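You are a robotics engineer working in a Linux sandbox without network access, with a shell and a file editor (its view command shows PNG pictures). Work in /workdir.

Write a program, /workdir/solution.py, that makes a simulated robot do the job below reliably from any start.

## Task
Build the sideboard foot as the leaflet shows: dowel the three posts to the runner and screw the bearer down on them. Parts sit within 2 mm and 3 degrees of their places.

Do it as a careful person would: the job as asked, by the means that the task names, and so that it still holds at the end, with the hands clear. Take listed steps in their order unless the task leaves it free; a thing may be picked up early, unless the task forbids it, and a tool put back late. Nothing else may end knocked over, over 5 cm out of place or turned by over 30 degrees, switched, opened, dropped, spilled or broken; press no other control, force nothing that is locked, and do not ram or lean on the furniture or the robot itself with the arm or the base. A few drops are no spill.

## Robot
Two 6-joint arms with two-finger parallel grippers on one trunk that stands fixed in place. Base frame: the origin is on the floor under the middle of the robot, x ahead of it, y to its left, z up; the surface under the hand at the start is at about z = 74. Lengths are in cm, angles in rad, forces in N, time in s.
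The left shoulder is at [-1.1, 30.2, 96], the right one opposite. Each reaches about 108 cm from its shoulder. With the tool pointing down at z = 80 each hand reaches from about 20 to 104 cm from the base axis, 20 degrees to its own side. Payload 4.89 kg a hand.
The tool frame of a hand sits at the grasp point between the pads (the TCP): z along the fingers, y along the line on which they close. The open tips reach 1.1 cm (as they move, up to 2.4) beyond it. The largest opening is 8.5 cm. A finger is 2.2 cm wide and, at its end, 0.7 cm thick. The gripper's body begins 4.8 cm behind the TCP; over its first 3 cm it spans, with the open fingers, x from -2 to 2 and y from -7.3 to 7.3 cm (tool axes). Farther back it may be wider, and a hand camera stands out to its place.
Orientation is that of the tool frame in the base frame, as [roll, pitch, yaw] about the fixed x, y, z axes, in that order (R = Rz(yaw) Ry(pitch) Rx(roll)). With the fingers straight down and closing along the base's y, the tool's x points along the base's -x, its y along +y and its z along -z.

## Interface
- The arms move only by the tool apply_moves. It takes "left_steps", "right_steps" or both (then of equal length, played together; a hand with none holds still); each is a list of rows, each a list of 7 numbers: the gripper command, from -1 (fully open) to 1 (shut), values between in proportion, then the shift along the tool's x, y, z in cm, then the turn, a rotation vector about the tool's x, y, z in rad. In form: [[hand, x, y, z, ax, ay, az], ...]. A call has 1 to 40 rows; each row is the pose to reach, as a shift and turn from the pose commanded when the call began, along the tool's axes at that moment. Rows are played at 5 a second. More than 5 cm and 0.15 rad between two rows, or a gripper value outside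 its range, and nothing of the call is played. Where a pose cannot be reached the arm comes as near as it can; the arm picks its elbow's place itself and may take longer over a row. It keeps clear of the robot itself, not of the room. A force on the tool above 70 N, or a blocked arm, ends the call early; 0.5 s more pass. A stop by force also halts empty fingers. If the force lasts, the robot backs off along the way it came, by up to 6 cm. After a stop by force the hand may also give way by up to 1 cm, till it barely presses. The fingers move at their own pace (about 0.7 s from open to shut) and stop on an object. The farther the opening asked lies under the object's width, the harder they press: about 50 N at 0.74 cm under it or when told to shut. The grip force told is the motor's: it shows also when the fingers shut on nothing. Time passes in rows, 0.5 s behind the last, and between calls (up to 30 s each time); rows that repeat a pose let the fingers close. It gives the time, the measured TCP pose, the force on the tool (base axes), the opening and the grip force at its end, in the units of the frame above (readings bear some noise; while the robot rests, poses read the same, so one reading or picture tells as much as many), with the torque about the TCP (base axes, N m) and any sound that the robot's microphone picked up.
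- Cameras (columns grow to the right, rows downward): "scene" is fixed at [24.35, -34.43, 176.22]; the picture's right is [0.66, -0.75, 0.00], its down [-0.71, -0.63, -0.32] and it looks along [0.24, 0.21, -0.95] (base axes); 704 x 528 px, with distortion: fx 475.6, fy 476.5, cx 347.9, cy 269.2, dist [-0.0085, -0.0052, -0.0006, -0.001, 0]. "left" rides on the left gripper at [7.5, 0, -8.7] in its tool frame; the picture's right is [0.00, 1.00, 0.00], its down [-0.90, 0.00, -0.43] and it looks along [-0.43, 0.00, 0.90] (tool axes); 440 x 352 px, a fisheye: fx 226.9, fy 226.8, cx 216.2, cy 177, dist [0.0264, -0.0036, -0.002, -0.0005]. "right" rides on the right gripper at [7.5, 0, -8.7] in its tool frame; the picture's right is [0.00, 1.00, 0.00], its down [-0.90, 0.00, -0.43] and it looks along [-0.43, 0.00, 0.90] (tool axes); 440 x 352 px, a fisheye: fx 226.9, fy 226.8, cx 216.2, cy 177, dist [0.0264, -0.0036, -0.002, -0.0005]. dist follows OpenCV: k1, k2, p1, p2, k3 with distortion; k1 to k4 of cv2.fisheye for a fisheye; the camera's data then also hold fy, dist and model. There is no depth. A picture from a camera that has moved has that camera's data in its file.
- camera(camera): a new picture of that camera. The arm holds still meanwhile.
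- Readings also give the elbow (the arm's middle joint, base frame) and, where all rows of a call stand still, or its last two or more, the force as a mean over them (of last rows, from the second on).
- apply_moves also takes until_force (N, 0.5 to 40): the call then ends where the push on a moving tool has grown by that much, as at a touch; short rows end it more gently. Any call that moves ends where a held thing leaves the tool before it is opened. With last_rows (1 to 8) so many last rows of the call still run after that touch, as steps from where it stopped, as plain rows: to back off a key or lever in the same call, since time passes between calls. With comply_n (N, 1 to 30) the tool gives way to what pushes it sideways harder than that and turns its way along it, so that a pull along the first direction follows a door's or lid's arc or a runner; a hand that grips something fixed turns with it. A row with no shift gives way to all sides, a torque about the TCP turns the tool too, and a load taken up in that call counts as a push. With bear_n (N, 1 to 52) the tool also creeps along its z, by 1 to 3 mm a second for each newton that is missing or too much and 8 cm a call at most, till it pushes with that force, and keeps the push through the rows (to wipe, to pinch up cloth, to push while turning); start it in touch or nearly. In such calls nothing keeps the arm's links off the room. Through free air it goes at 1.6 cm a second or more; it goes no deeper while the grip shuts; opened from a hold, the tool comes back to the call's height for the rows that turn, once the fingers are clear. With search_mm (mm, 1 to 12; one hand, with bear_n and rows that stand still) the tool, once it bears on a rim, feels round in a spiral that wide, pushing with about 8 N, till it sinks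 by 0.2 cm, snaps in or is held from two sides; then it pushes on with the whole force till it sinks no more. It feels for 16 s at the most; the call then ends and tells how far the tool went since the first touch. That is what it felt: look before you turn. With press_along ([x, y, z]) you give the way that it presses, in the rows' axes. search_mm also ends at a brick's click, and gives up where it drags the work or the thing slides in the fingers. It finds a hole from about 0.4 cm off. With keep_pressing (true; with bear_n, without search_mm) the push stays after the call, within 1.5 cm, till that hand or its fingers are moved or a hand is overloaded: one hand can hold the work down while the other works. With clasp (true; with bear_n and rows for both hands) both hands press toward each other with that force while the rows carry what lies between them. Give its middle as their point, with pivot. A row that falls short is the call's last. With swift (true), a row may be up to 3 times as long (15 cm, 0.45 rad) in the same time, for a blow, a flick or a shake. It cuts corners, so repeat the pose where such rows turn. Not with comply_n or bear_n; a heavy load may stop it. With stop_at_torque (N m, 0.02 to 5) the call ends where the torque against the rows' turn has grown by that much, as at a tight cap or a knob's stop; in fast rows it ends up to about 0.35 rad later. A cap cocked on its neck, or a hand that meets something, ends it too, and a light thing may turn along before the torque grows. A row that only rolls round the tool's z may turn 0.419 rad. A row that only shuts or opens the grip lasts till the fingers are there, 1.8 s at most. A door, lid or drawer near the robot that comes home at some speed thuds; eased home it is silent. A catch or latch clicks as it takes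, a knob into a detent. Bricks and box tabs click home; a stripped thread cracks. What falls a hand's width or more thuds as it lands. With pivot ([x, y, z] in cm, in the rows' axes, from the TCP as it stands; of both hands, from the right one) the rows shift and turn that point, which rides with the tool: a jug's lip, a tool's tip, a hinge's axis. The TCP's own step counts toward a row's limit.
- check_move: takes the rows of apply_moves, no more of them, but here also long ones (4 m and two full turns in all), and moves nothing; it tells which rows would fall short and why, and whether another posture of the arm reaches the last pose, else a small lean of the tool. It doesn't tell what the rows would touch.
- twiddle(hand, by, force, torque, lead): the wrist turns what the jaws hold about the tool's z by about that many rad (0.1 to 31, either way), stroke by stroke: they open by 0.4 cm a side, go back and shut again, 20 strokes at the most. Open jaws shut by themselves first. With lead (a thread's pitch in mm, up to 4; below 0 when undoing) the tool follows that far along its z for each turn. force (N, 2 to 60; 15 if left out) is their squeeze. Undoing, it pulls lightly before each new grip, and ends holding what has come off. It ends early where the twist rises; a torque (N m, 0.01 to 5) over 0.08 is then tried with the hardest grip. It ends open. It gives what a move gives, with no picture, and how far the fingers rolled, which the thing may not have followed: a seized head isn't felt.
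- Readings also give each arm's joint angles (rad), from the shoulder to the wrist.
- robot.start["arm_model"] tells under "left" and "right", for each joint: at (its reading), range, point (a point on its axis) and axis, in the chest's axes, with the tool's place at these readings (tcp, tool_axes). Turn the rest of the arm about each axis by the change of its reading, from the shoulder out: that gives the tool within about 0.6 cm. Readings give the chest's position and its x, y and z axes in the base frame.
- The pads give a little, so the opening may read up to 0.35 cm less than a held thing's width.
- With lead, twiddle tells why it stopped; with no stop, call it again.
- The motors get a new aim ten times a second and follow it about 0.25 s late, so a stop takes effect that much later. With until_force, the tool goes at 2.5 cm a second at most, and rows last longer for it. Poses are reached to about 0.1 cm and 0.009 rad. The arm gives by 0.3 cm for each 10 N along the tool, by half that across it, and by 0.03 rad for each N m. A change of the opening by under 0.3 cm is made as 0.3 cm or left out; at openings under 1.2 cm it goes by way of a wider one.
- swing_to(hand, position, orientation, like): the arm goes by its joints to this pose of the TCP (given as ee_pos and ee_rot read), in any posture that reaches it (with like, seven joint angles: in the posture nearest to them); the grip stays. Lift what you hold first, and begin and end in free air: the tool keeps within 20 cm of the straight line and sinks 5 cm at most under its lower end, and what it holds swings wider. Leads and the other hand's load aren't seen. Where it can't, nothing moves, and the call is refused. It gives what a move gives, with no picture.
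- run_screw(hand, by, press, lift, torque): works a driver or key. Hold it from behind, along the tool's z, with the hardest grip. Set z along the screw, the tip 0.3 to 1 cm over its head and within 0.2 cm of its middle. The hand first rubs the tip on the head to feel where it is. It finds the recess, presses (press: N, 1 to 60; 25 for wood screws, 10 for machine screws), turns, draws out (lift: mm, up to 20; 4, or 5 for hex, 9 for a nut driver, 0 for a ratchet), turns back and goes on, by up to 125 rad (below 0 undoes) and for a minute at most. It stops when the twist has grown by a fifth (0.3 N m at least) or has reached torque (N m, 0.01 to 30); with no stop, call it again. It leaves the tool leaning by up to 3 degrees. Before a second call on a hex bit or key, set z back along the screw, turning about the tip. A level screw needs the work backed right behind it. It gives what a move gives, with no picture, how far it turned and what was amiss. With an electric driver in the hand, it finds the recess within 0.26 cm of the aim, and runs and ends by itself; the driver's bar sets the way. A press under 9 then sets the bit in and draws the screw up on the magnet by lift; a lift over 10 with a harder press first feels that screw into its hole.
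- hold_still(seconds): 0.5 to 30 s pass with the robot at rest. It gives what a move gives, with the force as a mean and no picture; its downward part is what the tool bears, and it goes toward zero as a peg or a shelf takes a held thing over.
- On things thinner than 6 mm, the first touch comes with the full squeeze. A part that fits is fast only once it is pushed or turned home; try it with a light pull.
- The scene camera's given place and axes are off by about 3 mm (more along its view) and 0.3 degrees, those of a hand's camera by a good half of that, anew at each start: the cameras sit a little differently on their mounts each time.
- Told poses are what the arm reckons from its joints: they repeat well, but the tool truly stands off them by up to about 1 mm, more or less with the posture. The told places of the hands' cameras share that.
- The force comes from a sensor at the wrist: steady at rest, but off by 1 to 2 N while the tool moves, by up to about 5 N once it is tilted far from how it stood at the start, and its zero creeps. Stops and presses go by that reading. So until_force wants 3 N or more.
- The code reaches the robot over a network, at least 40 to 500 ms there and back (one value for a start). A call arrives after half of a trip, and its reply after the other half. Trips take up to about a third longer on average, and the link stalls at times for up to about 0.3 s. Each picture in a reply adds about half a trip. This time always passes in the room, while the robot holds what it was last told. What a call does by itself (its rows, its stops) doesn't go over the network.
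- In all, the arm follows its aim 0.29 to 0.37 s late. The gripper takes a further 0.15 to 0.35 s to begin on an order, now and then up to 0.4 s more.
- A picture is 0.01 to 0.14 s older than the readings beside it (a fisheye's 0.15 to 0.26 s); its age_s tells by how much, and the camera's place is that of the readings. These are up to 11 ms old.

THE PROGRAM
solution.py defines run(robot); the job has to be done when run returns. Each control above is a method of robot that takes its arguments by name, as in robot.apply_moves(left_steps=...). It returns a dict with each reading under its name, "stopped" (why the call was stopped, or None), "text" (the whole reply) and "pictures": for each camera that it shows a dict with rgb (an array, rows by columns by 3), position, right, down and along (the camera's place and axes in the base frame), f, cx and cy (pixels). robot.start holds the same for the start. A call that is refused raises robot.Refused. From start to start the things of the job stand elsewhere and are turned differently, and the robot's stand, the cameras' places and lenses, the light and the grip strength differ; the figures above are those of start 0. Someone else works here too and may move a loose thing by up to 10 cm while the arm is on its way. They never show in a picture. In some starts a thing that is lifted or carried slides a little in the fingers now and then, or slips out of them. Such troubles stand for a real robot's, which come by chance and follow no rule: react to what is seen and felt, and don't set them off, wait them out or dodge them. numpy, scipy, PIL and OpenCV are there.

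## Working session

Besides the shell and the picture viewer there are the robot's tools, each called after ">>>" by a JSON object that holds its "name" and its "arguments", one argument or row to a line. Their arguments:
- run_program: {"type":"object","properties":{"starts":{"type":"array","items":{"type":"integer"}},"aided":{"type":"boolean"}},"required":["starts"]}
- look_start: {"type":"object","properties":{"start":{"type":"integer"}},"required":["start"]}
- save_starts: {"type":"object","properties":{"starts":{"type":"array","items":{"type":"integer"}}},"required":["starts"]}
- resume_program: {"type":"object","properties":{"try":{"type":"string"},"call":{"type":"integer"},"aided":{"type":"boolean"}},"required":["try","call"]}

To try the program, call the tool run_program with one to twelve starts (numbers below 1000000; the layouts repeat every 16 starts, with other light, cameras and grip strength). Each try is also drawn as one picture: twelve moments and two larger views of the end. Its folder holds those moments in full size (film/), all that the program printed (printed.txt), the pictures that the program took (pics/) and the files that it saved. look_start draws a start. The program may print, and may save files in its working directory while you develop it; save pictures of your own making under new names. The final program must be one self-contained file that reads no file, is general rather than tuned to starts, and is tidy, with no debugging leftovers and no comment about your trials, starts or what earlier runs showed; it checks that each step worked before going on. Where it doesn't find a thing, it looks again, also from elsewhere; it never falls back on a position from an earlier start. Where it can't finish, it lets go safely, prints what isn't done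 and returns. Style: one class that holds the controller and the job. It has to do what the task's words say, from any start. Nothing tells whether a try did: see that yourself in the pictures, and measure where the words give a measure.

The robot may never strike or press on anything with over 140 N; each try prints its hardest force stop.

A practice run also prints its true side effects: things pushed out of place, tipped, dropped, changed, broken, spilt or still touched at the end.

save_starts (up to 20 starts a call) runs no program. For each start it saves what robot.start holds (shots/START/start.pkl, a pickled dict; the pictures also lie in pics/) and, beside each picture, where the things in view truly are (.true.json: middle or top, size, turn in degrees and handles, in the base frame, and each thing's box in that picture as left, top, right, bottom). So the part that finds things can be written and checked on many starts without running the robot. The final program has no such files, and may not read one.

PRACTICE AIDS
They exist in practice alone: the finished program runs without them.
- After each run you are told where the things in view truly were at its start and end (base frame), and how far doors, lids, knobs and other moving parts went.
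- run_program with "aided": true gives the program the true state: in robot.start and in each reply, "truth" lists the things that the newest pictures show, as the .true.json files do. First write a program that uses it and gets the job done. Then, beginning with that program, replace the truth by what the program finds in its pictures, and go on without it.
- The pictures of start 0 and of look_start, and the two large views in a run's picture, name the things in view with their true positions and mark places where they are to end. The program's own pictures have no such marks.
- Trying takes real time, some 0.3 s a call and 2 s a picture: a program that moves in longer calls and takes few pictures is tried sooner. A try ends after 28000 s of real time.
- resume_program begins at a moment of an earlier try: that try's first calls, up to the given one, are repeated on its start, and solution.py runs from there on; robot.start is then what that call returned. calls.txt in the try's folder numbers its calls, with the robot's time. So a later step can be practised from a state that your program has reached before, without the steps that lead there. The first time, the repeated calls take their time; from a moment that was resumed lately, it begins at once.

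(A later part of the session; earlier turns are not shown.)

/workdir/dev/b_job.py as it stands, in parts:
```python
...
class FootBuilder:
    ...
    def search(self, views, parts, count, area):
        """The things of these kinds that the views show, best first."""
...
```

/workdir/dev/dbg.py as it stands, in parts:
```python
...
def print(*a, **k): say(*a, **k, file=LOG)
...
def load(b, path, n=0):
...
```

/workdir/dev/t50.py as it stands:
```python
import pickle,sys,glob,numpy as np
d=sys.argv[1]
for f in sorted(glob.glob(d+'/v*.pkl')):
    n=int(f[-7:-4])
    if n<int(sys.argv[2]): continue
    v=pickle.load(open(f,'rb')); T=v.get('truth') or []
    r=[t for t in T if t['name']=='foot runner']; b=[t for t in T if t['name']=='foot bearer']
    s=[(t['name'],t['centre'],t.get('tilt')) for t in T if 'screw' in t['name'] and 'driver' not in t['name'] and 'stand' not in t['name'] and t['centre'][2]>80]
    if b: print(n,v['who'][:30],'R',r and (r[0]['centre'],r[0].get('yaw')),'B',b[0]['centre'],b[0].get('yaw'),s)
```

```bash
cd /workdir; awk '/STEP 10/,/#426 /' runs/060_start203/log.txt | cut -c1-230 | sed -n 18,140p; python3 dev/t50.py runs/060_start203 355 | cut -c1-260
```

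```text
   fit stand q1.00 n[56 40] m0 d [-0.02  0.03  0.  ] [0. 0. 0.] err [] fit_thing<best<watch<watch_slo
#352 t619 r take_screw<set_screw<persist<persist [ 33.73 -32.08 103.51] F [-0.1 -0.1 -2.3] w 4.2 g 50 
#353 t621 r bring_bit<take_screw<set_screw<persist [ 33.72 -32.04  99.3 ] F [ 0.   0.3 -1.7] w 4.2 g 50 
#354 t622 r lower<bring_bit<take_screw<set_screw [ 33.73 -32.05  98.14] F [-0.2 -0.1 -2.1] w 4.2 g 51 
#355 t624 r settle<settle<bring_bit<take_screw<set_screw [ 33.65 -32.12  98.12] F [-0.3  0.5 -2. ] w 4.2 g 50 
#356 t625 r settle<settle<bring_bit<take_screw<set_screw [ 33.61 -32.02  98.14] F [-0.2 -0.1 -1.8] w 4.2 g 50 
#357 t665 r run_driver<take_screw<set_screw<persist<pers [ 33.69 -31.97  99.69] rot [-179.41    0.    113.91] F [-1.3  0.4 -2.5] w 4.2 g 48 
#358 t667 r take_screw<set_screw<persist [ 33.64 -31.97 102.72] F [-0.2  0.9 -2.6] w 4.2 g 47 
#359 t668 r take_screw<set_screw<persist [ 33.65 -31.99 105.72] F [-0.6  0.  -3.1] w 4.2 g 48 
#360 t672 r travel<watch<watch_slot<take_screw [ 38.72 -32.15 104.47] F [ 0.   0.6 -2.7] w 4.2 g 48 
#361 pic r watch<watch_slot<take_screw<set_screw TIP true [-0.   -0.02 18.92] model [-0.17  0.   18.76]
   fit stand q1.00 n[56 40] m0 d [-0.02 -0.04  0.  ] [0.  0.  0.1] err [] fit_thing<best<watch<watch_slo
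   fit stand q1.00 n[56 40] m0 d [-0.02 -0.04  0.  ] [0.  0.  0.1] err [] fit_thing<best<watch<watch_slo
#362 t674 r travel<watch<watch_hole<watch_hole [ 47.72 -19.57 112.39] F [-0.2 -0.4 -1.7] w 4.2 g 47 
#363 pic r watch<watch_hole<watch_hole<drive_screw<set_screw TIP true [ 0.02 -0.04 18.94] model [-0.03  0.   18.91]
   fit runner q0.92 n[84 50] m0 d [-0.02  0.05  0.  ] [0.  0.  0.1] err [0.06 0.01 0.  ] fit_thing<best<watch<watch_hol
   fit runner q0.91 n[84 50] m0 d [-0.03  0.05  0.  ] [0. 0. 0.] err [0.06 0.02 0.  ] fit_thing<best<watch<watch_hol
HOLE 12.5 empty True [([47.7, -19.6, 91.5], 0)] [-89.0, -89.0]
#364 t677 r bring_bit<drive_screw<set_screw<persist [ 43.74 -19.54 109.18] F [-0.9  0.  -2.5] w 4.2 g 48 
#365 t678 r lower<bring_bit<drive_screw<set_screw [ 43.8  -19.56 107.96] F [ 0.1  0.7 -2.1] w 4.2 g 48 
#366 t713 r run_driver<drive_screw<set_screw<persist<per [ 43.74 -19.54 103.31] rot [ 179.81    0.29 -178.72] F [-0.5  0.1 -2.1] w 4.2 g 48 the twist has grown
      | heard: click
#367 pic r drive_screw<set_screw<persist<persist TIP true [ 0.03 -0.03 18.96] model [-0.07  0.   18.86]
#368 t714 r rise<drive_screw<set_screw<persist [ 43.72 -19.54 109.2 ] F [-0.9  0.1 -2.1] w 4.2 g 47 
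#369 t716 r travel<watch<watch_hole<watch_hole [ 47.74 -19.57 112.33] F [-0.4 -0.3 -2. ] w 4.2 g 48 
#370 pic r watch<watch_hole<watch_hole<drive_screw<set_screw TIP true [-0.   -0.02 18.98] model [ 0.01  0.   18.84]
   fit runner q0.25 n[84 50] m0 d [-0.17 -0.03  0.  ] [ 0.   0.  -2.6] err [0.53 0.08 0.  ] fit_thing<best<watch<watch_hol
   fit runner q0.28 n[84 50] m0 d [-0.18 -0.16  0.  ] [0. 0. 0.] err [0.4  0.09 0.  ] fit_thing<best<watch<watch_hol
#371 t718 r travel<look_around<find_again<watch [ 47.61 -18.06 118.  ] F [-0.6  0.5 -2. ] w 4.2 g 48 
#372 pic r look_around<find_again<watch<watch_hole<watch_hole TIP true [ 0.07 -0.03 18.95] model [ 0.01  0.   18.84]
#373 t721 r travel<look_around<find_again<watch [ 57.53  -7.06 117.92] F [-0.8 -0.8 -2.3] w 4.2 g 48 
#374 pic r look_around<find_again<watch<watch_hole<watch_hole TIP true [-0.01 -0.03 19.47] model [ 0.01  0.   18.84]
#375 t723 r travel<look_around<find_again<watch [ 47.77   3.92 118.04] F [-0.1  0.4 -2.2] w 4.2 g 48 
#376 pic r look_around<find_again<watch<watch_hole<watch_hole TIP true [-0.03 -0.03 19.44] model [ 0.01  0.   18.84]
#377 t725 r travel<look_around<find_again<watch [ 39.67  -7.06 118.05] F [-0.1  0.1 -2.3] w 4.2 g 48 
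#378 pic r look_around<find_again<watch<watch_hole<watch_hole TIP true [-0.03 -0.05 19.5 ] model [ 0.01  0.   18.84]
   fit runner q0.78 n[328 167] m0 d [-0.16 -0.61  0.  ] [0.  0.  2.8] err [-0.56  0.04  0.  ] fit_thing<find_again<watch<wat
   fit runner q0.26 n[295 345] m0 d [-0.31  0.01  0.  ] [0.  0.  0.4] err [ 13.32 -33.78   0.  ] fit_thing<find_again<watch<wat
#379 t729 r travel<watch<watch_hole<watch_hole [ 47.89 -19.38 112.4 ] F [-0.2  0.4 -2. ] w 4.2 g 47 
#380 pic r watch<watch_hole<watch_hole<drive_screw<set_screw TIP true [ 0.24 -0.03 20.75] model [ 0.01  0.   18.84]
   fit runner q0.84 n[84 50] m0 d [ 0.01 -0.08  0.  ] [0. 0. 0.] err [-0.63  0.02  0.  ] fit_thing<best<watch<watch_hol
   fit runner q0.84 n[84 50] m0 d [ 0.01 -0.08  0.  ] [ 0.  0. -0.] err [-0.64  0.02  0.  ] fit_thing<best<watch<watch_hol
HOLE 12.5 empty False [([43.7, -19.5, 82.2], 0)] [-87.0, -84.0]
#381 t733 r travel<watch<return_driver<set_screw [ 57.71 -27.07 111.22] F [-0.4  0.2 -2.2] w 4.2 g 48 
#382 pic r watch<return_driver<set_screw<persist TIP true [ 0.13 -0.1  20.77] model [ 0.04  0.   20.65]
   fit tool block q1.00 n[39 26] m0 d [0.07 0.05 0.  ] [ 0.   0.  -0.2] err [] fit_thing<best<watch<return_dr
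   fit tool block q1.00 n[39 28] m0 d [0.05 0.05 0.  ] [ 0.   0.  -0.2] err [] fit_thing<best<watch<return_dr
#383 t736 r bring_bit<return_driver<set_screw<persist [ 57.77 -30.07 103.41] F [-0.8  0.1 -1.8] w 4.2 g 48 
#384 t737 r lower<bring_bit<return_driver<set_screw [ 57.77 -30.09 102.21] F [-1.1  0.2 -1.4] w 4.2 g 48 
#385 t739 r settle<settle<bring_bit<return_driver<set_sc [ 57.69 -30.14 102.2 ] F [-0.5  0.2 -1.9] w 4.2 g 48 
#386 t744 r lower<return_driver<set_screw<persist [ 57.68 -30.17  95.64] F [-0.7  0.  -2.4] w 4.2 g 48 
#387 t745 r lower<return_driver<set_screw<persist [ 57.69 -30.14  95.41] F [-0.5  0.5 -1.3] w 4.2 g 48 TOUCH
#388 t747 r jaws<let_go<return_driver<set_screw<persist [ 57.69 -30.14  95.41] F [-0.2  0.4  1. ] w 7.04 g 0 
#389 t749 r return_driver<set_screw<persist [ 57.62 -30.14 102.37] F [-0.6  0.   0.7] w 7.04 g 0 
STATE 11 call 389
STEP 11 drive the left screw
#390 t753 r travel<watch<take_driver<take_screw [ 57.75 -30.25 101.03] F [-0.7  0.2  0.9] w 7.04 g 0 
#391 pic r watch<take_driver<take_screw<set_screw<set_left_screw 
   fit tool block q0.73 n[100 146] m0 d [-0.32 -0.1   0.  ] [ 0.  0. -0.] err [] fit_thing<best<watch<take_driv
   fit tool block q0.71 n[100 144] m0 d [-0.   -0.09  0.  ] [0.  0.  0.1] err [] fit_thing<best<watch<take_driv
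#392 t757 r travel<take_driver<take_screw<set_screw [ 57.65 -29.92 101.01] F [-0.4 -0.1  0.4] w 7.04 g 0 
#393 pic r take_driver<take_screw<set_screw<set_left_screw 
   fit driver q0.84 n[ 65 177] m0 d [-0.06 -0.02  0.  ] [0. 0. 1.] err [0.05 0.07 1.35] fit_thing<take_driver<take_scr
#394 t759 r travel<close_on<take_driver<take_screw<set_s [ 57.6  -29.83  99.06] F [-0.7 -0.2  1.8] w 7.04 g 0 
#395 t762 r lower<close_on<take_driver<take_screw<set_sc [ 57.62 -29.82  93.56] F [-0.5  0.5  1.5] w 7.04 g 0 
#396 t764 r jaws<close_on<take_driver<take_screw<set_scr [ 57.63 -29.82  93.58] F [-0.5  0.4  1.7] w 4.2 g 51 
#397 pic r take_driver<take_screw<set_screw<set_left_screw<persist INHAND driver [ 0.1  -0.06  3.68] tilt 1 model [0.   0.   2.33]
#398 t767 r take_driver<take_screw<set_screw<set_left_sc [ 57.62 -29.82 101.54] F [-0.2  0.6 -2.9] w 4.2 g 50 
#399 t771 r travel<watch<watch_slot<take_screw [ 38.51 -38.69 106.18] F [-0.2 -0.1 -1.4] w 4.2 g 50 
#400 pic r watch<watch_slot<take_screw<set_screw<set_left_screw TIP true [ 0.55 -0.04 18.93] model [ 0.    0.   18.95]
   fit stand q1.00 n[84 40] m0 d [0.01 0.06 0.  ] [0.  0.  0.2] err [] fit_thing<best<watch<watch_slo
   fit stand q1.00 n[84 40] m0 d [0.01 0.06 0.  ] [0.  0.  0.2] err [] fit_thing<best<watch<watch_slo
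#401 t773 r take_screw<set_screw<set_left_screw<persist [ 33.59 -38.66 103.56] F [ 0.2  0.4 -2.4] w 4.2 g 50 
#402 t774 r bring_bit<take_screw<set_screw<set_left_scre [ 33.64 -38.68  99.36] F [-0.1  0.2 -2.1] w 4.2 g 50 
#403 t776 r lower<bring_bit<take_screw<set_screw<set_lef [ 33.66 -38.69  98.17] F [-0.4 -0.5 -2.3] w 4.2 g 50 
#404 t810 r run_driver<take_screw<set_screw<set_left_scr [ 33.13 -38.64  99.57] rot [-179.75    2.58 -180.04] F [-0.4 -0.2 -2.5] w 4.2 g 49 
#405 t812 r take_screw<set_screw<set_left_screw [ 33.11 -38.61 102.59] F [ 0.1 -0.2 -3. ] w 4.2 g 49 
#406 t813 r take_screw<set_screw<set_left_screw [ 33.11 -38.62 105.53] F [ 0.1 -0.2 -2.9] w 4.2 g 49 
#407 t815 r travel<watch<watch_slot<take_screw [ 38.75 -38.64 106.15] F [-0.8 -0.2 -2.8] w 4.2 g 49 
#408 pic r watch<watch_slot<take_screw<set_screw<set_left_screw TIP true [ 0.48  0.01 18.99] model [ 0.31  0.   18.85]
   fit stand q1.00 n[84 40] m0 d [ 0.03 -0.01  0.  ] [ 0.   0.  -0.3] err [] fit_thing<best<watch<watch_slo
   fit stand q1.00 n[84 40] m0 d [ 0.03 -0.01  0.  ] [ 0.   0.  -0.3] err [] fit_thing<best<watch<watch_slo
#409 t819 r travel<watch<watch_hole<watch_hole [ 45.03   5.58 112.39] F [-0.8 -0.1 -2.2] w 4.2 g 49 
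#410 pic r watch<watch_hole<watch_hole<drive_screw<set_screw TIP true [ 0.45  0.09 19.33] model [ 0.28  0.   18.88]
   fit runner q0.83 n[84 46] m0 d [0.04 0.05 0.  ] [ 0.  0. -0.] err [-0.58 -0.02  0.  ] fit_thing<best<watch<watch_hol
   fit runner q0.83 n[84 46] m0 d [0.04 0.05 0.  ] [ 0.  0. -0.] err [-0.58 -0.02  0.  ] fit_thing<best<watch<watch_hol
HOLE -12.5 empty True [([44.8, 5.6, 91.1], 1), ([43.7, -19.5, 82.2], 0)] [-87.0, -84.0]
#411 t821 r bring_bit<drive_screw<set_screw<set_left_scr [ 41.06   5.38 109.68] F [-0.3  0.2 -1.8] w 4.2 g 49 
#412 t823 r lower<bring_bit<drive_screw<set_screw<set_le [ 41.09   5.4  108.47] F [-0.4 -0.3 -1.4] w 4.2 g 49 
#413 t900 r run_driver<drive_screw<set_screw<set_left_sc [ 40.42   5.25 106.36] rot [-179.92    3.09  179.81] F [-0.3 -0.5 -2.7] w 4.2 g 49 the bit has found no recess
#414 pic r drive_screw<set_screw<set_left_screw<persist<persist TIP true [ 0.52 -0.02 19.31] model [ 0.43  0.   19.38]
#415 t901 r rise<drive_screw<set_screw<set_left_screw [ 40.44   5.24 109.77] F [ 0.2 -0.4 -1.8] w 4.2 g 49 
#416 t903 r travel<watch<watch_hole<watch_hole [ 45.06   5.46 112.99] F [-1.4 -0.3 -1.7] w 4.2 g 49 
#417 pic r watch<watch_hole<watch_hole<drive_screw<set_screw TIP true [ 0.47  0.01 19.33] model [ 0.4   0.   19.37]
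   fit runner q0.81 n[84 46] m0 d [-0.02  0.06  0.  ] [ 0.   0.  -0.3] err [-0.53  0.01  0.  ] fit_thing<best<watch<watch_hol
   fit runner q0.81 n[84 46] m0 d [-0.02  0.06  0.  ] [ 0.   0.  -0.3] err [-0.53  0.01  0.  ] fit_thing<best<watch<watch_hol
HOLE -12.5 empty True [([44.9, 5.4, 91.7], 0), ([43.7, -19.5, 82.2], 0)] [-87.0, -84.0]
#418 t905 r travel<watch<watch_hole<watch_hole [ 45.17   5.4  113.01] F [-0.2 -0.2 -1.7] w 4.2 g 49 
#419 pic r watch<watch_hole<watch_hole<drive_screw<set_screw TIP true [ 0.48 -0.03 19.35] model [ 0.4   0.   19.39]
   fit runner q0.81 n[84 46] m0 d [-0.  0.  0.] [0. 0. 0.] err [-0.52  0.01  0.  ] fit_thing<best<watch<watch_hol
   fit runner q0.81 n[84 46] m0 d [-0.  0.  0.] [0. 0. 0.] err [-0.52  0.01  0.  ] fit_thing<best<watch<watch_hol
HOLE -12.5 empty True [([45.1, 5.5, 91.7], 0), ([43.7, -19.5, 82.2], 0)] [-87.0, -84.0]
#420 t907 r bring_bit<drive_screw<set_screw<set_left_scr [ 41.05   5.38 109.7 ] F [-0.6 -1.1 -2.5] w 4.2 g 49 
#421 t909 r lower<bring_bit<drive_screw<set_screw<set_le [ 41.05   5.36 108.51] F [-0.3 -0.7 -1.8] w 4.2 g 49 
#422 t910 r settle<settle<bring_bit<drive_screw<set_scre [ 41.05   5.36 108.51] F [-0.4 -0.7 -1.7] w 4.2 g 49 
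#423 t911 r settle<settle<bring_bit<drive_screw<set_scre [ 41.16   5.44 108.51] F [-0.7 -0.6 -2.3] w 4.2 g 49 
#424 t912 r settle<settle<bring_bit<drive_screw<set_scre [ 41.05   5.47 108.44] F [-0.4 -0.1 -2.5] w 4.2 g 49 
#425 t989 r run_driver<drive_screw<set_screw<set_left_sc [ 40.51   5.31 106.82] rot [180.04   2.64 179.92] F [-0.5 -0.7 -2. ] w 4.2 g 49 the bit has found no recess
#426 pic r drive_screw<set_screw<set_left_screw<persist<persist TIP true [ 0.58 -0.   19.86] model [ 0.37  0.   19.36]
361 watch<watch_slot<take_screw<se R ([43.6, -7.1, 75.3], -89.0) B [43.6, -7.1, 83.5] -89.0 [('wood screw', [38.5, -32.1, 83.6], 1)]
363 watch<watch_hole<watch_hole<dr R ([43.6, -7.1, 75.3], -89.0) B [43.6, -7.1, 83.5] -89.0 [('wood screw', [47.7, -19.6, 91.5], 0)]
367 drive_screw<set_screw<persist< R ([43.1, -7.0, 75.3], -87.0) B [42.4, -7.1, 83.5] -84.0 [('wood screw', [43.7, -19.5, 82.2], 0)]
370 watch<watch_hole<watch_hole<dr R ([43.1, -7.0, 75.3], -87.0) B [42.4, -7.1, 83.5] -84.0 [('wood screw', [43.7, -19.5, 82.2], 0)]
372 look_around<find_again<watch<w R ([43.1, -7.0, 75.3], -87.0) B [42.4, -7.1, 83.5] -84.0 [('wood screw', [43.7, -19.5, 82.2], 0)]
374 look_around<find_again<watch<w R ([43.1, -7.0, 75.3], -87.0) B [42.4, -7.1, 83.5] -84.0 [('wood screw', [43.7, -19.5, 82.2], 0)]
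376 look_around<find_again<watch<w R ([43.1, -7.0, 75.3], -87.0) B [42.4, -7.1, 83.5] -84.0 [('wood screw', [43.7, -19.5, 82.2], 0)]
378 look_around<find_again<watch<w R ([43.1, -7.0, 75.3], -87.0) B [42.4, -7.1, 83.5] -84.0 [('wood screw', [43.7, -19.5, 82.2], 0)]
380 watch<watch_hole<watch_hole<dr R ([43.1, -7.0, 75.3], -87.0) B [42.4, -7.1, 83.5] -84.0 [('wood screw', [43.7, -19.5, 82.2], 0)]
382 watch<return_driver<set_screw< R ([43.1, -7.0, 75.3], -87.0) B [42.4, -7.1, 83.5] -84.0 [('wood screw', [43.7, -19.5, 82.2], 0)]
391 watch<take_driver<take_screw<s R ([43.1, -7.0, 75.3], -87.0) B [42.4, -7.1, 83.5] -84.0 [('wood screw', [43.7, -19.5, 82.2], 0)]
393 take_driver<take_screw<set_scr R ([43.1, -7.0, 75.3], -87.0) B [42.4, -7.1, 83.5] -84.0 [('wood screw', [43.7, -19.5, 82.2], 0)]
397 take_driver<take_screw<set_scr R ([43.1, -7.0, 75.3], -87.0) B [42.4, -7.1, 83.5] -84.0 [('wood screw', [43.7, -19.5, 82.2], 0)]
400 watch<watch_slot<take_screw<se R ([43.1, -7.0, 75.3], -87.0) B [42.4, -7.1, 83.5] -84.0 [('wood screw', [43.7, -19.5, 82.2], 0)]
408 watch<watch_slot<take_screw<se R ([43.1, -7.0, 75.3], -87.0) B [42.4, -7.1, 83.5] -84.0 [('wood screw', [38.5, -38.7, 85.2], 1), ('wood screw', [43.7, -19.5, 82.2], 0)]
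410 watch<watch_hole<watch_hole<dr R ([43.1, -7.0, 75.3], -87.0) B [42.4, -7.1, 83.5] -84.0 [('wood screw', [44.8, 5.6, 91.1], 1), ('wood screw', [43.7, -19.5, 82.2], 0)]
414 drive_screw<set_screw<set_left R ([43.1, -7.0, 75.3], -87.0) B [42.4, -7.0, 83.5] -84.0 [('wood screw', [41.1, 5.3, 85.1], 4), ('wood screw', [43.7, -19.5, 82.2], 0)]
417 watch<watch_hole<watch_hole<dr R ([43.1, -7.0, 75.3], -87.0) B [42.4, -7.0, 83.5] -84.0 [('wood screw', [44.9, 5.4, 91.7], 0), ('wood screw', [43.7, -19.5, 82.2], 0)]
419 watch<watch_hole<watch_hole<dr R ([43.1, -7.0, 75.3], -87.0) B [42.4, -7.0, 83.5] -84.0 [('wood screw', [45.1, 5.5, 91.7], 0), ('wood screw', [43.7, -19.5, 82.2], 0)]
426 drive_screw<set_screw<set_left R ([43.1, -7.0, 75.3], -87.0) B [42.4, -7.0, 83.5] -84.0 [('wood screw', [41.0, 5.3, 85.0], 3), ('wood screw', [43.7, -19.5, 82.2], 0)]
429 watch<watch_hole<watch_hole<dr R ([43.1, -7.0, 75.3], -87.0) B [42.4, -7.0, 83.5] -84.0 [('wood screw', [45.0, 5.4, 91.5], 1), ('wood screw', [43.7, -19.5, 82.2], 0)]
432 watch<set_middle_screw<set_lef R ([43.1, -7.0, 75.3], -87.0) B [42.4, -7.0, 83.5] -84.0 [('wood screw', [43.7, -19.5, 82.2], 0)]
441 watch<watch_hole<watch_hole<dr R ([43.1, -7.0, 75.3], -87.0) B [42.4, -7.0, 83.5] -84.0 [('wood screw', [43.8, -19.5, 82.2], 0)]
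449 drive_screw<set_middle_screw<s R ([43.1, -7.0, 75.3], -87.0) B [42.4, -7.0, 83.5] -84.0 [('wood screw', [43.8, -19.4, 82.2], 0)]
452 watch<watch_hole<watch_hole<dr R ([43.1, -7.0, 75.3], -87.0) B [42.4, -7.0, 83.5] -84.0 [('wood screw', [43.8, -19.4, 82.2], 0)]
454 watch<watch_hole<watch_hole<dr R ([43.1, -7.0, 75.3], -87.0) B [42.4, -7.0, 83.5] -84.0 [('wood screw', [43.8, -19.4, 82.2], 0)]
458 drive_screw<set_middle_screw<s R ([43.1, -7.0, 75.3], -87.0) B [42.4, -7.0, 83.5] -83.0 [('wood screw', [43.9, -19.4, 82.2], 0)]
461 watch<watch_hole<watch_hole<dr R ([43.1, -6.9, 75.3], -87.0) B [42.4, -7.0, 83.5] -83.0 [('wood screw', [43.9, -19.4, 82.2], 0)]
463 watch<watch_hole<watch_hole<dr R ([43.1, -6.9, 75.3], -87.0) B [42.4, -7.0, 83.5] -83.0 [('wood screw', [43.9, -19.4, 82.2], 0)]
467 drive_screw<set_middle_screw<s R ([43.2, -7.0, 75.3], -86.0) B [42.6, -7.0, 83.5] -84.0 [('wood screw', [44.1, -19.4, 82.2], 0)]
470 watch<watch_hole<watch_hole<dr R ([43.2, -7.0, 75.3], -86.0) B [42.6, -7.0, 83.5] -83.0 [('wood screw', [44.0, -19.4, 82.2], 0)]
472 watch<watch_hole<watch_hole<dr R ([43.2, -7.0, 75.3], -86.0) B [42.6, -7.0, 83.5] -83.0 [('wood screw', [44.0, -19.4, 82.2], 0)]
480 drive_screw<set_middle_screw<s R ([43.2, -7.0, 75.3], -86.0) B [42.6, -7.0, 83.5] -84.0 [('wood screw', [44.0, -19.4, 82.2], 0)]
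483 watch<watch_hole<watch_hole<dr R ([43.1, -7.0, 75.3], -86.0) B [42.6, -7.0, 83.5] -84.0 [('wood screw', [44.0, -19.4, 82.2], 0)]
485 watch<watch_hole<watch_hole<dr R ([43.1, -7.0, 75.3], -86.0) B [42.5, -7.0, 83.5] -84.0 [('wood screw', [44.0, -19.4, 82.2], 0)]
489 drive_screw<set_middle_screw<s R ([43.1, -7.0, 75.3], -86.0) B [42.5, -7.0, 83.5] -84.0 [('wood screw', [43.9, -19.4, 82.2], 0)]
492 watch<watch_hole<watch_hole<dr R ([43.1, -7.0, 75.3], -86.0) B [42.5, -7.0, 83.5] -84.0 [('wood screw', [44.0, -19.4, 82.2], 0)]
498 watch<watch_slot<return_screw< R ([43.1, -7.0, 75.3], -86.0) B [42.5, -7.0, 83.5] -84.0 [('wood screw', [44.0, -19.4, 82.2], 0)]
505 watch<watch_slot<return_screw< R ([43.1, -7.0, 75.3], -86.0) B [42.5, -7.0, 83.5] -84.0 [('wood screw', [44.0, -19.4, 82.2], 0)]
507 watch<return_driver<put_back<c R ([43.1, -7.0, 75.3], -86.0) B [42.5, -7.0, 83.5] -84.0 [('wood screw', [44.0, -19.4, 82.2], 0)]
518 finish R ([43.1, -7.0, 75.3], -86.0) B [42.5, -7.0, 83.5] -84.0 []
519 finish R ([43.1, -7.0, 75.3], -86.0) B [42.5, -7.0, 83.5] -84.0 []
520 finish R ([43.1, -7.0, 75.3], -86.0) B [42.5, -7.0, 83.5] -84.0 []
```

```bash
cd /workdir; awk '/STEP 9/,/STEP 10/' runs/060_start202/log.txt | grep -E "slide_bearer|settle<settle|BSET|BPRE|jaws<close" | cut -c1-150 | head -90
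```

```text
#239 t408 l settle<settle<close_on<take_bearer<true_bear [33.35  0.58 76.32] F [ 0.  -0.3  0. ] w 7.48 g 0 
#240 t409 l jaws<close_on<take_bearer<true_bearer<true_b [33.36  0.58 76.34] F [ 0.  -0.1 -0.1] w 5.0 g 56 
#247 t420 l slide_bearer<slide_bearer<true_bearer<true_b [47.47 -1.34 85.05] F [ 0.  -0.1 -2.1] w 5.0 g 56 
#248 t421 l settle<settle<slide_bearer<slide_bearer<true [47.47 -1.34 85.04] F [ 0.2 -0.2 -2. ] w 5.0 g 56 
#249 t422 l settle<settle<slide_bearer<slide_bearer<true [47.55 -1.31 85.11] F [-0.2 -0.1 -2.2] w 5.0 g 56 
#250 t423 l settle<settle<slide_bearer<slide_bearer<true [47.55 -1.31 85.11] F [ 0.  -0.4 -2. ] w 5.0 g 56 
#251 t424 l settle<settle<slide_bearer<slide_bearer<true [47.43 -1.27 85.07] F [-0.2 -0.4 -2.4] w 5.0 g 56 
#252 t425 l settle<settle<slide_bearer<slide_bearer<true [47.47 -1.32 85.07] F [-0.1  0.1 -2.2] w 5.0 g 56 
BSET along +0.01 L -0.01 R -0.05 calls 5
#253 t426 l slide_bearer<slide_bearer<true_bearer<true_b [47.47 -1.32 85.07] F [-0.2  0.  -2.2] w 5.0 g 56 
#254 t428 l jaws<let_go<slide_bearer<slide_bearer<true_b [47.43 -1.35 85.14] F [ 0.   0.  -0.1] w 7.52 g 0 
#255 t429 l slide_bearer<slide_bearer<true_bearer<true_b [47.45 -1.37 90.17] F [ 0.2  0.1 -0.5] w 7.52 g 0 
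BPRE along +0.04 L -0.05 R -0.10 in_hand [-0.01  0.    1.4 ]
#262 t444 l jaws<close_on<take_bearer<true_bearer<true_b [47.29 -1.57 84.91] F [0.3 0.3 0.3] w 5.0 g 56 
#264 t446 l slide_bearer<slide_bearer<true_bearer<true_b [47.57 -1.6  85.  ] F [-0.3 -0.1 -0.6] w 5.0 g 56 
#265 t447 l settle<settle<slide_bearer<slide_bearer<true [47.57 -1.6  85.01] F [-0.2 -0.1 -0.9] w 5.0 g 56 
#266 t448 l settle<settle<slide_bearer<slide_bearer<true [47.67 -1.56 85.03] F [-0.2  0.  -1. ] w 5.0 g 56 
#267 t449 l settle<settle<slide_bearer<slide_bearer<true [47.61 -1.48 84.98] F [-0.2 -0.1 -0.8] w 5.0 g 56 
#268 t450 l settle<settle<slide_bearer<slide_bearer<true [47.59 -1.62 85.03] F [ 0.  -0.1 -1. ] w 5.0 g 56 
BSET along +0.06 L -0.01 R -0.03 calls 4
#269 t451 l slide_bearer<slide_bearer<true_bearer<true_b [47.59 -1.62 85.03] F [-0.1 -0.2 -1.1] w 5.0 g 55 
#270 t453 l jaws<let_go<slide_bearer<slide_bearer<true_b [47.58 -1.63 85.11] F [ 0.  -0.1 -0.4] w 7.52 g 0 
#271 t454 l slide_bearer<slide_bearer<true_bearer<true_b [47.54 -1.57 90.06] F [ 0.4  0.  -0.6] w 7.52 g 0 
BPRE along +0.07 L -0.02 R -0.04 in_hand [-0.26  0.11  1.4 ]
#278 t470 l jaws<close_on<take_bearer<true_bearer<true_b [47.43 -1.04 84.92] F [-0.4  0.1  0.1] w 5.0 g 56 
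#280 t471 l slide_bearer<slide_bearer<true_bearer<true_b [47.59 -0.99 84.99] F [-0.1  0.1 -0.6] w 5.0 g 56 
#281 t472 l settle<settle<slide_bearer<slide_bearer<true [47.6  -0.99 85.  ] F [-0.2 -0.1 -0.7] w 5.0 g 56 
BSET along +0.01 L -0.01 R -0.04 calls 1
#282 t473 l slide_bearer<slide_bearer<true_bearer<true_b [47.6  -0.99 85.  ] F [-0.1 -0.1 -0.6] w 5.0 g 56 
#283 t475 l jaws<let_go<slide_bearer<slide_bearer<true_b [47.54 -1.03 85.02] F [-0.1 -0.1 -0.3] w 7.52 g 0 
#284 t476 l slide_bearer<slide_bearer<true_bearer<true_b [47.57 -1.07 90.  ] F [ 0.  -0.2 -0.5] w 7.52 g 0 
BPRE along +0.05 L -0.07 R -0.10 in_hand [0.32 0.11 1.4 ]
#291 t490 l settle<settle<close_on<take_bearer<true_bear [47.38 -1.68 84.89] F [0.3 0.1 0. ] w 7.52 g 0 
#292 t491 l settle<settle<close_on<take_bearer<true_bear [47.41 -1.54 84.92] F [ 0.2 -0.2 -0.1] w 7.52 g 0 
#293 t492 l settle<settle<close_on<take_bearer<true_bear [47.44 -1.66 84.91] F [ 0.2  0.1 -0.3] w 7.52 g 0 
#294 t494 l jaws<close_on<take_bearer<true_bearer<true_b [47.44 -1.65 84.93] F [ 0.3  0.  -0.1] w 5.0 g 56 
#296 t496 l slide_bearer<slide_bearer<true_bearer<true_b [47.57 -1.67 85.01] F [-0.2  0.  -2.3] w 5.0 g 56 
#297 t497 l settle<settle<slide_bearer<slide_bearer<true [47.64 -1.6  85.06] F [-0.2  0.3 -2.2] w 5.0 g 56 
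BSET along -0.01 L +0.02 R +0.05 calls 1
#298 t498 l slide_bearer<slide_bearer<true_bearer<true_b [47.64 -1.6  85.06] F [ 0.   0.3 -2.3] w 5.0 g 56 
#299 t499 l jaws<let_go<slide_bearer<slide_bearer<true_b [47.59 -1.66 85.13] F [-0.2  0.1 -0.3] w 7.52 g 0 
#300 t501 l slide_bearer<slide_bearer<true_bearer<true_b [47.59 -1.65 90.1 ] F [ 0.   0.2 -0.8] w 7.52 g 0 
BPRE along +0.05 L -0.05 R +0.02 in_hand [-0.3   0.11  1.4 ]
#307 t516 l jaws<close_on<take_bearer<true_bearer<true_b [47.45 -1.37 84.94] F [-0.9 -0.1  1.8] w 5.0 g 56 
#309 t518 l slide_bearer<slide_bearer<true_bearer<true_b [47.53 -1.39 85.01] F [ 0.   0.1 -0.6] w 5.0 g 56 
#310 t519 l settle<settle<slide_bearer<slide_bearer<true [47.62 -1.36 85.05] F [-0.2  0.1 -0.9] w 5.0 g 56 
BSET along +0.02 L +0.03 R +0.05 calls 1
#311 t520 l slide_bearer<slide_bearer<true_bearer<true_b [47.62 -1.36 85.05] F [-0.1  0.1 -1. ] w 5.0 g 56 
#312 t522 l jaws<let_go<slide_bearer<slide_bearer<true_b [47.58 -1.46 85.07] F [ 0.4  0.1 -0.3] w 7.52 g 0 
#313 t523 l slide_bearer<slide_bearer<true_bearer<true_b [47.65 -1.41 90.07] F [ 0.2 -0.1 -0.5] w 7.52 g 0 
BPRE along +0.12 L -0.00 R +0.01 in_hand [-0.04  0.    1.4 ]
#320 t538 l jaws<close_on<take_bearer<true_bearer<true_b [47.53 -1.65 84.93] F [0.1 0.  0. ] w 5.0 g 56 
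#322 t540 l slide_bearer<slide_bearer<true_bearer<true_b [47.53 -1.63 84.95] F [ 0.5  0.4 -1.5] w 5.0 g 56 
#323 t541 l settle<settle<slide_bearer<slide_bearer<true [47.63 -1.57 85.  ] F [-0.1  0.1 -1.6] w 5.0 g 55 
BSET along -0.02 L +0.00 R +0.04 calls 1
#324 t542 l slide_bearer<slide_bearer<true_bearer<true_b [47.63 -1.58 85.  ] F [-0.2  0.  -1.5] w 5.0 g 56 
#325 t544 l jaws<let_go<slide_bearer<slide_bearer<true_b [47.63 -1.57 85.  ] F [-0.2  0.1 -0.2] w 7.52 g 0 
#326 t545 l slide_bearer<slide_bearer<true_bearer<true_b [47.61 -1.58 90.  ] F [-0.3 -0.1 -0.8] w 7.52 g 0 
BPRE along -0.02 L +0.00 R +0.04 in_hand [-0.29  0.03  1.4 ]
#333 t560 l jaws<close_on<take_bearer<true_bearer<true_b [47.55 -1.02 84.91] F [0.1 0.1 0.1] w 5.0 g 56 
#335 t561 l slide_bearer<slide_bearer<true_bearer<true_b [47.62 -1.05 84.97] F [ 0.3 -0.3 -2.4] w 5.0 g 56 
#336 t562 l settle<settle<slide_bearer<slide_bearer<true [47.62 -1.06 84.98] F [ 0.2 -0.4 -2.4] w 5.0 g 56 
#337 t563 l settle<settle<slide_bearer<slide_bearer<true [47.71 -0.98 85.02] F [ 0.4 -0.2 -2.4] w 5.0 g 56 
#338 t564 l settle<settle<slide_bearer<slide_bearer<true [47.7  -0.98 84.97] F [ 0.1 -0.3 -2.3] w 5.0 g 56 
#339 t566 l settle<settle<slide_bearer<slide_bearer<true [47.61 -1.05 85.  ] F [ 0.2 -0.2 -2.3] w 5.0 g 56 
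#340 t567 l settle<settle<slide_bearer<slide_bearer<true [47.73 -1.   84.96] F [ 0.1 -0.1 -2. ] w 5.0 g 56 
#341 t568 l settle<settle<slide_bearer<slide_bearer<true [47.6  -1.03 84.99] F [-0.2  0.  -2.3] w 5.0 g 57 
#342 t569 l settle<settle<slide_bearer<slide_bearer<true [47.69 -1.   85.04] F [-0.4 -0.2 -2.3] w 5.0 g 56 
BSET along -0.01 L -0.01 R +0.05 calls 7
#343 t570 l slide_bearer<slide_bearer<true_bearer<true_b [47.63 -1.04 85.02] F [ 0.  -0.1 -2.1] w 5.0 g 56 
#344 t572 l jaws<let_go<slide_bearer<slide_bearer<true_b [47.6  -1.04 85.1 ] F [ 0.   0.  -0.7] w 7.52 g 0 
#345 t573 l slide_bearer<slide_bearer<true_bearer<true_b [47.63 -1.06 90.12] F [-0.1 -0.1 -0.6] w 7.52 g 0 
BPRE along +0.03 L -0.10 R -0.03 in_hand [0.29 0.07 1.4 ]
#352 t588 l jaws<close_on<take_bearer<true_bearer<true_b [47.5  -1.66 84.91] F [-0.1  0.   0. ] w 5.0 g 56 
#354 t590 l slide_bearer<slide_bearer<true_bearer<true_b [47.62 -1.71 84.97] F [-0.2  0.  -2.1] w 5.0 g 56 
#355 t591 l settle<settle<slide_bearer<slide_bearer<true [47.62 -1.71 84.97] F [-0.2  0.  -2.1] w 5.0 g 56 
#356 t592 l settle<settle<slide_bearer<slide_bearer<true [47.66 -1.55 85.01] F [ 0.  -0.3 -2.4] w 5.0 g 56 
#357 t593 l settle<settle<slide_bearer<slide_bearer<true [47.7  -1.66 84.98] F [ 0.1  0.  -2.2] w 5.0 g 56 
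BSET along +0.03 L +0.03 R +0.05 calls 3
#358 t594 l slide_bearer<slide_bearer<true_bearer<true_b [47.63 -1.7  84.98] F [ 0.2 -0.1 -2.2] w 5.0 g 56 
#359 t596 l jaws<let_go<slide_bearer<slide_bearer<true_b [47.64 -1.7  85.  ] F [ 0.4  0.1 -0.4] w 7.52 g 0 
#360 t597 l slide_bearer<slide_bearer<true_bearer<true_b [47.6  -1.67 90.03] F [-0.1 -0.1 -0.9] w 7.52 g 0 
BPRE along +0.07 L -0.03 R -0.01 in_hand [-0.33  0.08  1.4 ]
#367 t611 l settle<settle<close_on<take_bearer<true_bear [47.48 -1.38 84.88] F [ 0.2 -0.1 -0.1] w 7.52 g 0 
#368 t613 l jaws<close_on<take_bearer<true_bearer<true_b [47.47 -1.36 84.91] F [ 0.1 -0.7 -0.4] w 5.0 g 56 
#370 t614 l slide_bearer<slide_bearer<true_bearer<true_b [47.62 -1.35 84.98] F [-0.1 -0.1 -1.1] w 5.0 g 56 
#371 t616 l settle<settle<slide_bearer<slide_bearer<true [47.69 -1.3  85.02] F [-0.1  0.2 -1.2] w 5.0 g 55 
BSET along +0.03 L +0.01 R +0.02 calls 1
#372 t616 l slide_bearer<slide_bearer<true_bearer<true_b [47.69 -1.3  85.02] F [-0.1  0.1 -1. ] w 5.0 g 56 
#373 t618 l jaws<let_go<slide_bearer<slide_bearer<true_b [47.64 -1.35 85.08] F [ 0.4  0.2 -0.5] w 7.52 g 0 
```

View /workdir/runs/060_start203/film.png

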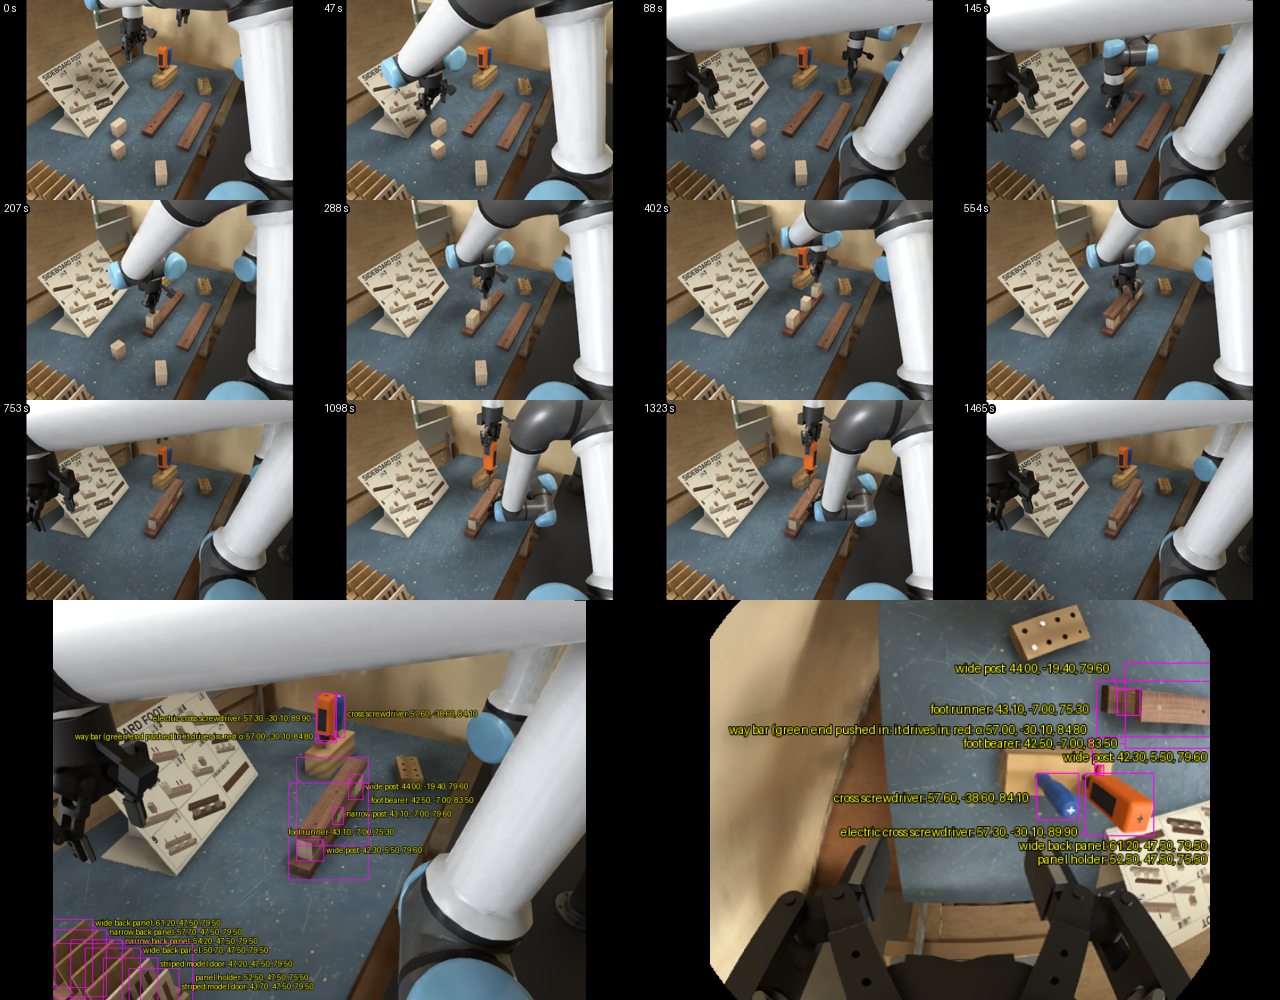

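```bash
cd /workdir; cat > dev/t52.py <<'E'
import pickle,sys,glob,re,numpy as np
def rb(f):
    T=pickle.load(open(f,'rb')).get('truth') or []
    r=[t for t in T if t['name']=='foot runner']; b=[t for t in T if t['name']=='foot bearer']
    return (r[0],b[0]) if r and b else None
for d in sorted(glob.glob('runs/0[3-6]*')):
    try: L=open(d+'/log.txt').read().split('\n')
    except: continue
    vs=sorted(int(f[-7:-4]) for f in glob.glob(d+'/v*.pkl')); out=[]
    for i,l in enumerate(L):
        if 'run_driver<drive_screw' in l:
            n=int(l.split()[0][1:]); p=np.array(re.search(r'\[(.*?)\]',l)[1].split(),float)
            a=next((x for x in (rb(f'{d}/v{k:03d}.pkl') for k in reversed([k for k in vs if n-12<k<n])) if x),None)
            b=next((x for x in (rb(f'{d}/v{k:03d}.pkl') for k in [k for k in vs if n<k<n+12]) if x),None)
            if a and b:
                yaw=np.radians(a[0]['yaw']); ax=np.array([np.cos(yaw),np.sin(yaw)]); ay=np.array([-ax[1],ax[0]])
                x=(p[:2]-a[0]['centre'][:2])@ax
                dr=(np.array(b[0]['centre'])-a[0]['centre'])[:2]@ay; db=(np.array(b[1]['centre'])-a[1]['centre'])[:2]@ay
                out.append(f"{'R' if x>5 else 'L' if x<-5 else 'M'}{'+' if 'twist' in l else '-'} {dr:+.1f}/{db:+.1f} ({b[0]['yaw']-a[0]['yaw']:+.0f}/{b[1]['yaw']-a[1]['yaw']:+.0f})")
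    if out: print(d[5:],' | '.join(out))
E
python3 dev/t52.py
```

```text
032_start138 R+ +0.0/+0.0 (+0/+0) | L- +0.0/+0.0 (+0/+0) | L+ +0.0/+0.0 (+0/+0) | M+ +0.0/+0.0 (+0/+0)
032_start141 R+ +0.1/+0.2 (-1/-2) | L- +0.0/+0.0 (+0/+1) | L- +0.0/+0.0 (+0/+0) | L- +0.0/+0.0 (+0/+0) | L- +0.0/-0.1 (+0/+0) | L+ +0.0/+0.0 (+0/+0) | M- -0.1/-0.2 (+0/+0) | M- -0.1/-0.2 (+0/+0) | M+ +0.0/+0.0 (+1/+1)
032_start142 R+ +0.0/+0.0 (+0/+0) | L+ +0.0/+0.0 (+0/+0) | M+ -0.1/-0.1 (+0/+0)
032_start143 R+ +0.0/+0.1 (+0/+0) | L+ +0.0/+0.0 (+0/+0) | M+ +0.0/+0.0 (+1/+0)
032_start144 R+ +0.0/+0.0 (+0/+0) | L+ +0.0/+0.0 (+0/+0) | M+ +0.0/-0.1 (+1/+1)
032_start145 R+ +0.0/+0.0 (+0/+0) | L+ +0.0/+0.0 (+0/+0) | M+ +0.0/+0.0 (+0/+0)
032_start146 R+ +0.0/+0.0 (+0/+0)
032_start147 R+ +0.0/-0.0 (+0/+1) | L- +0.0/+0.0 (+0/+0) | L+ -0.1/-0.1 (-1/-1) | M+ +0.0/+0.1 (+1/+1)
032_start149 R+ +0.0/+0.0 (+0/+0) | L+ +0.0/+0.0 (+0/+0) | M+ -0.1/-0.1 (+0/+0)
034_start139 R+ +0.0/+0.0 (+0/+0)
036_start150 R+ +0.0/-0.0 (+0/+0) | L+ +0.0/+0.0 (+0/+0) | M+ -0.0/+0.0 (+0/+0)
036_start151 R+ +0.0/+0.0 (+0/+0) | L+ +0.0/+0.0 (+0/+0) | M+ +0.0/+0.0 (+0/+0)
036_start152 R+ +0.0/-0.1 (+0/-1) | L+ -0.1/+0.0 (+0/+0) | M+ -0.1/-0.1 (+0/+0)
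036_start153 R+ +0.0/+0.1 (+0/+1) | L+ +0.0/+0.0 (+0/-1) | M+ +0.0/+0.0 (+0/+0)
036_start154 R+ +0.0/+0.1 (+0/+0) | L+ +0.0/+0.0 (+0/+0) | M+ +0.0/+0.0 (+0/+0)
036_start155 R+ +0.0/+0.0 (+0/-1) | L+ +0.0/-0.1 (+0/+1) | M+ +0.0/+0.0 (+1/+1)
036_start156 R+ +0.0/+0.0 (+0/+0) | L+ +0.0/+0.0 (+0/+0) | M+ +0.0/+0.0 (+0/+0)
036_start157 R+ +0.0/+0.0 (+0/-1) | L+ +0.0/+0.0 (+0/+0) | M+ +0.2/+0.1 (+1/+1)
036_start158 R+ +0.0/+0.0 (+0/+0) | L+ +0.0/+0.0 (+0/+0) | M+ -0.1/-0.1 (+0/-1)
036_start160 R+ +0.0/+0.0 (+0/+1) | L+ +0.0/+0.0 (+0/-1) | M+ +0.1/+0.1 (+1/+1)
036_start161 R+ +0.0/+0.0 (+0/+0) | L+ +0.0/+0.1 (+0/+0) | M+ +0.0/+0.0 (+0/+0)
038_start165 R+ +0.0/+0.0 (+0/+0) | L+ +0.0/+0.0 (+0/+0) | M+ +0.0/+0.0 (+1/+1)
042_start165 L- +0.0/+0.1 (+0/+0) | R- +0.0/+0.1 (+0/+0) | R- +0.0/+0.0 (+0/+0) | R- +0.0/+10.9 (+0/+250)
043_start165 R+ +0.0/+0.0 (+0/+0) | L+ +0.0/+0.0 (+0/+0) | M+ -0.1/+0.0 (+0/+0)
058_start176 R- +0.0/+0.1 (+0/+0) | R+ +0.0/+0.0 (+0/+0) | L+ +0.0/-0.1 (+0/+0) | M+ -0.0/-0.0 (+0/+0)
058_start179 R+ +0.0/+0.0 (+0/+0) | L+ +0.0/+0.0 (+0/+0) | M+ +0.0/+0.0 (+0/+0)
058_start190 R+ +0.0/+0.0 (+0/+0) | L+ +0.0/+0.0 (+0/+0) | M+ -0.0/+0.0 (+0/+0)
058_start193 R+ +0.0/-0.1 (+0/+0) | L- +0.0/+0.0 (+0/+0) | L- +0.0/+0.0 (+0/+1) | L- +0.0/+0.1 (+0/-1) | L- +0.0/+0.0 (+0/+0) | L+ -0.1/-0.2 (-1/-1) | M+ +0.1/+0.1 (+1/+0)
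060_start198 R+ +0.0/+0.0 (+0/+0) | L- +0.1/+0.0 (+0/+0) | L+ +0.0/-0.1 (+0/+0) | M+ +0.0/+0.0 (+1/+1)
060_start199 R+ +0.0/+0.0 (+0/-1) | L- +0.0/+0.0 (+0/+0) | L- +0.0/-0.1 (+0/+1) | M+ +0.0/+0.1 (+0/+0) | L+ +0.0/+0.0 (+0/-1)
060_start200 R+ +0.0/+0.1 (+0/+0) | L- +0.0/+0.0 (+0/+0) | L- +0.0/-0.1 (+0/+0) | M+ -0.0/+0.0 (+1/+0) | L+ +0.0/-0.1 (+0/+0)
060_start201 R+ +0.0/+0.0 (+0/+0) | L- +0.0/+0.0 (+0/+0) | L- +0.0/+0.0 (+0/+0) | M+ +0.0/+0.1 (+0/+1) | L+ +0.0/+0.0 (+0/-1)
060_start202 R+ +0.0/+0.0 (+0/+1) | L- +0.0/+0.0 (+0/-1) | L- +0.0/+0.0 (+0/+1) | M+ +0.0/+0.0 (+0/+1) | L+ +0.0/+0.0 (+0/+0)
060_start203 R+ -0.5/-1.2 (+2/+5) | L- +0.0/+0.0 (+0/+0) | L- +0.0/+0.0 (+0/+0) | M- +0.0/+0.0 (+0/+0) | M- +0.0/+0.0 (+0/+1) | M- +0.1/+0.2 (+1/-1) | M- +0.0/+0.0 (+0/-1) | M- +0.0/+0.0 (+0/+0)
060_start204 R+ +0.0/-0.1 (+0/-1) | L+ +0.0/+0.1 (+0/+0) | M+ +0.0/+0.0 (+0/+0)
060_start205 R+ +0.0/+0.1 (+0/+1) | L+ +0.0/+0.0 (+0/+0) | M+ +0.1/+0.1 (+1/+1)
060_start206 R+ +0.0/+0.0 (+0/+0) | L- +0.0/+0.0 (+0/+0) | L- +0.0/+0.1 (+0/+0) | M+ +0.0/-0.1 (+1/+0) | L+ +0.0/+0.0 (+0/+0)
060_start207 R+ +0.0/+0.0 (+0/+0) | L+ +0.0/+0.0 (+0/+0) | M+ -0.1/-0.1 (+0/+0)
060_start208 R+ +0.0/+0.0 (+0/+0) | L+ +0.0/+0.1 (+0/+0) | M+ -0.1/+0.0 (+0/+0)
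060_start209 R+ +0.0/+0.0 (+0/+0) | L+ +0.0/+0.0 (+0/+0) | M+ -0.1/-0.1 (+0/+0)
```

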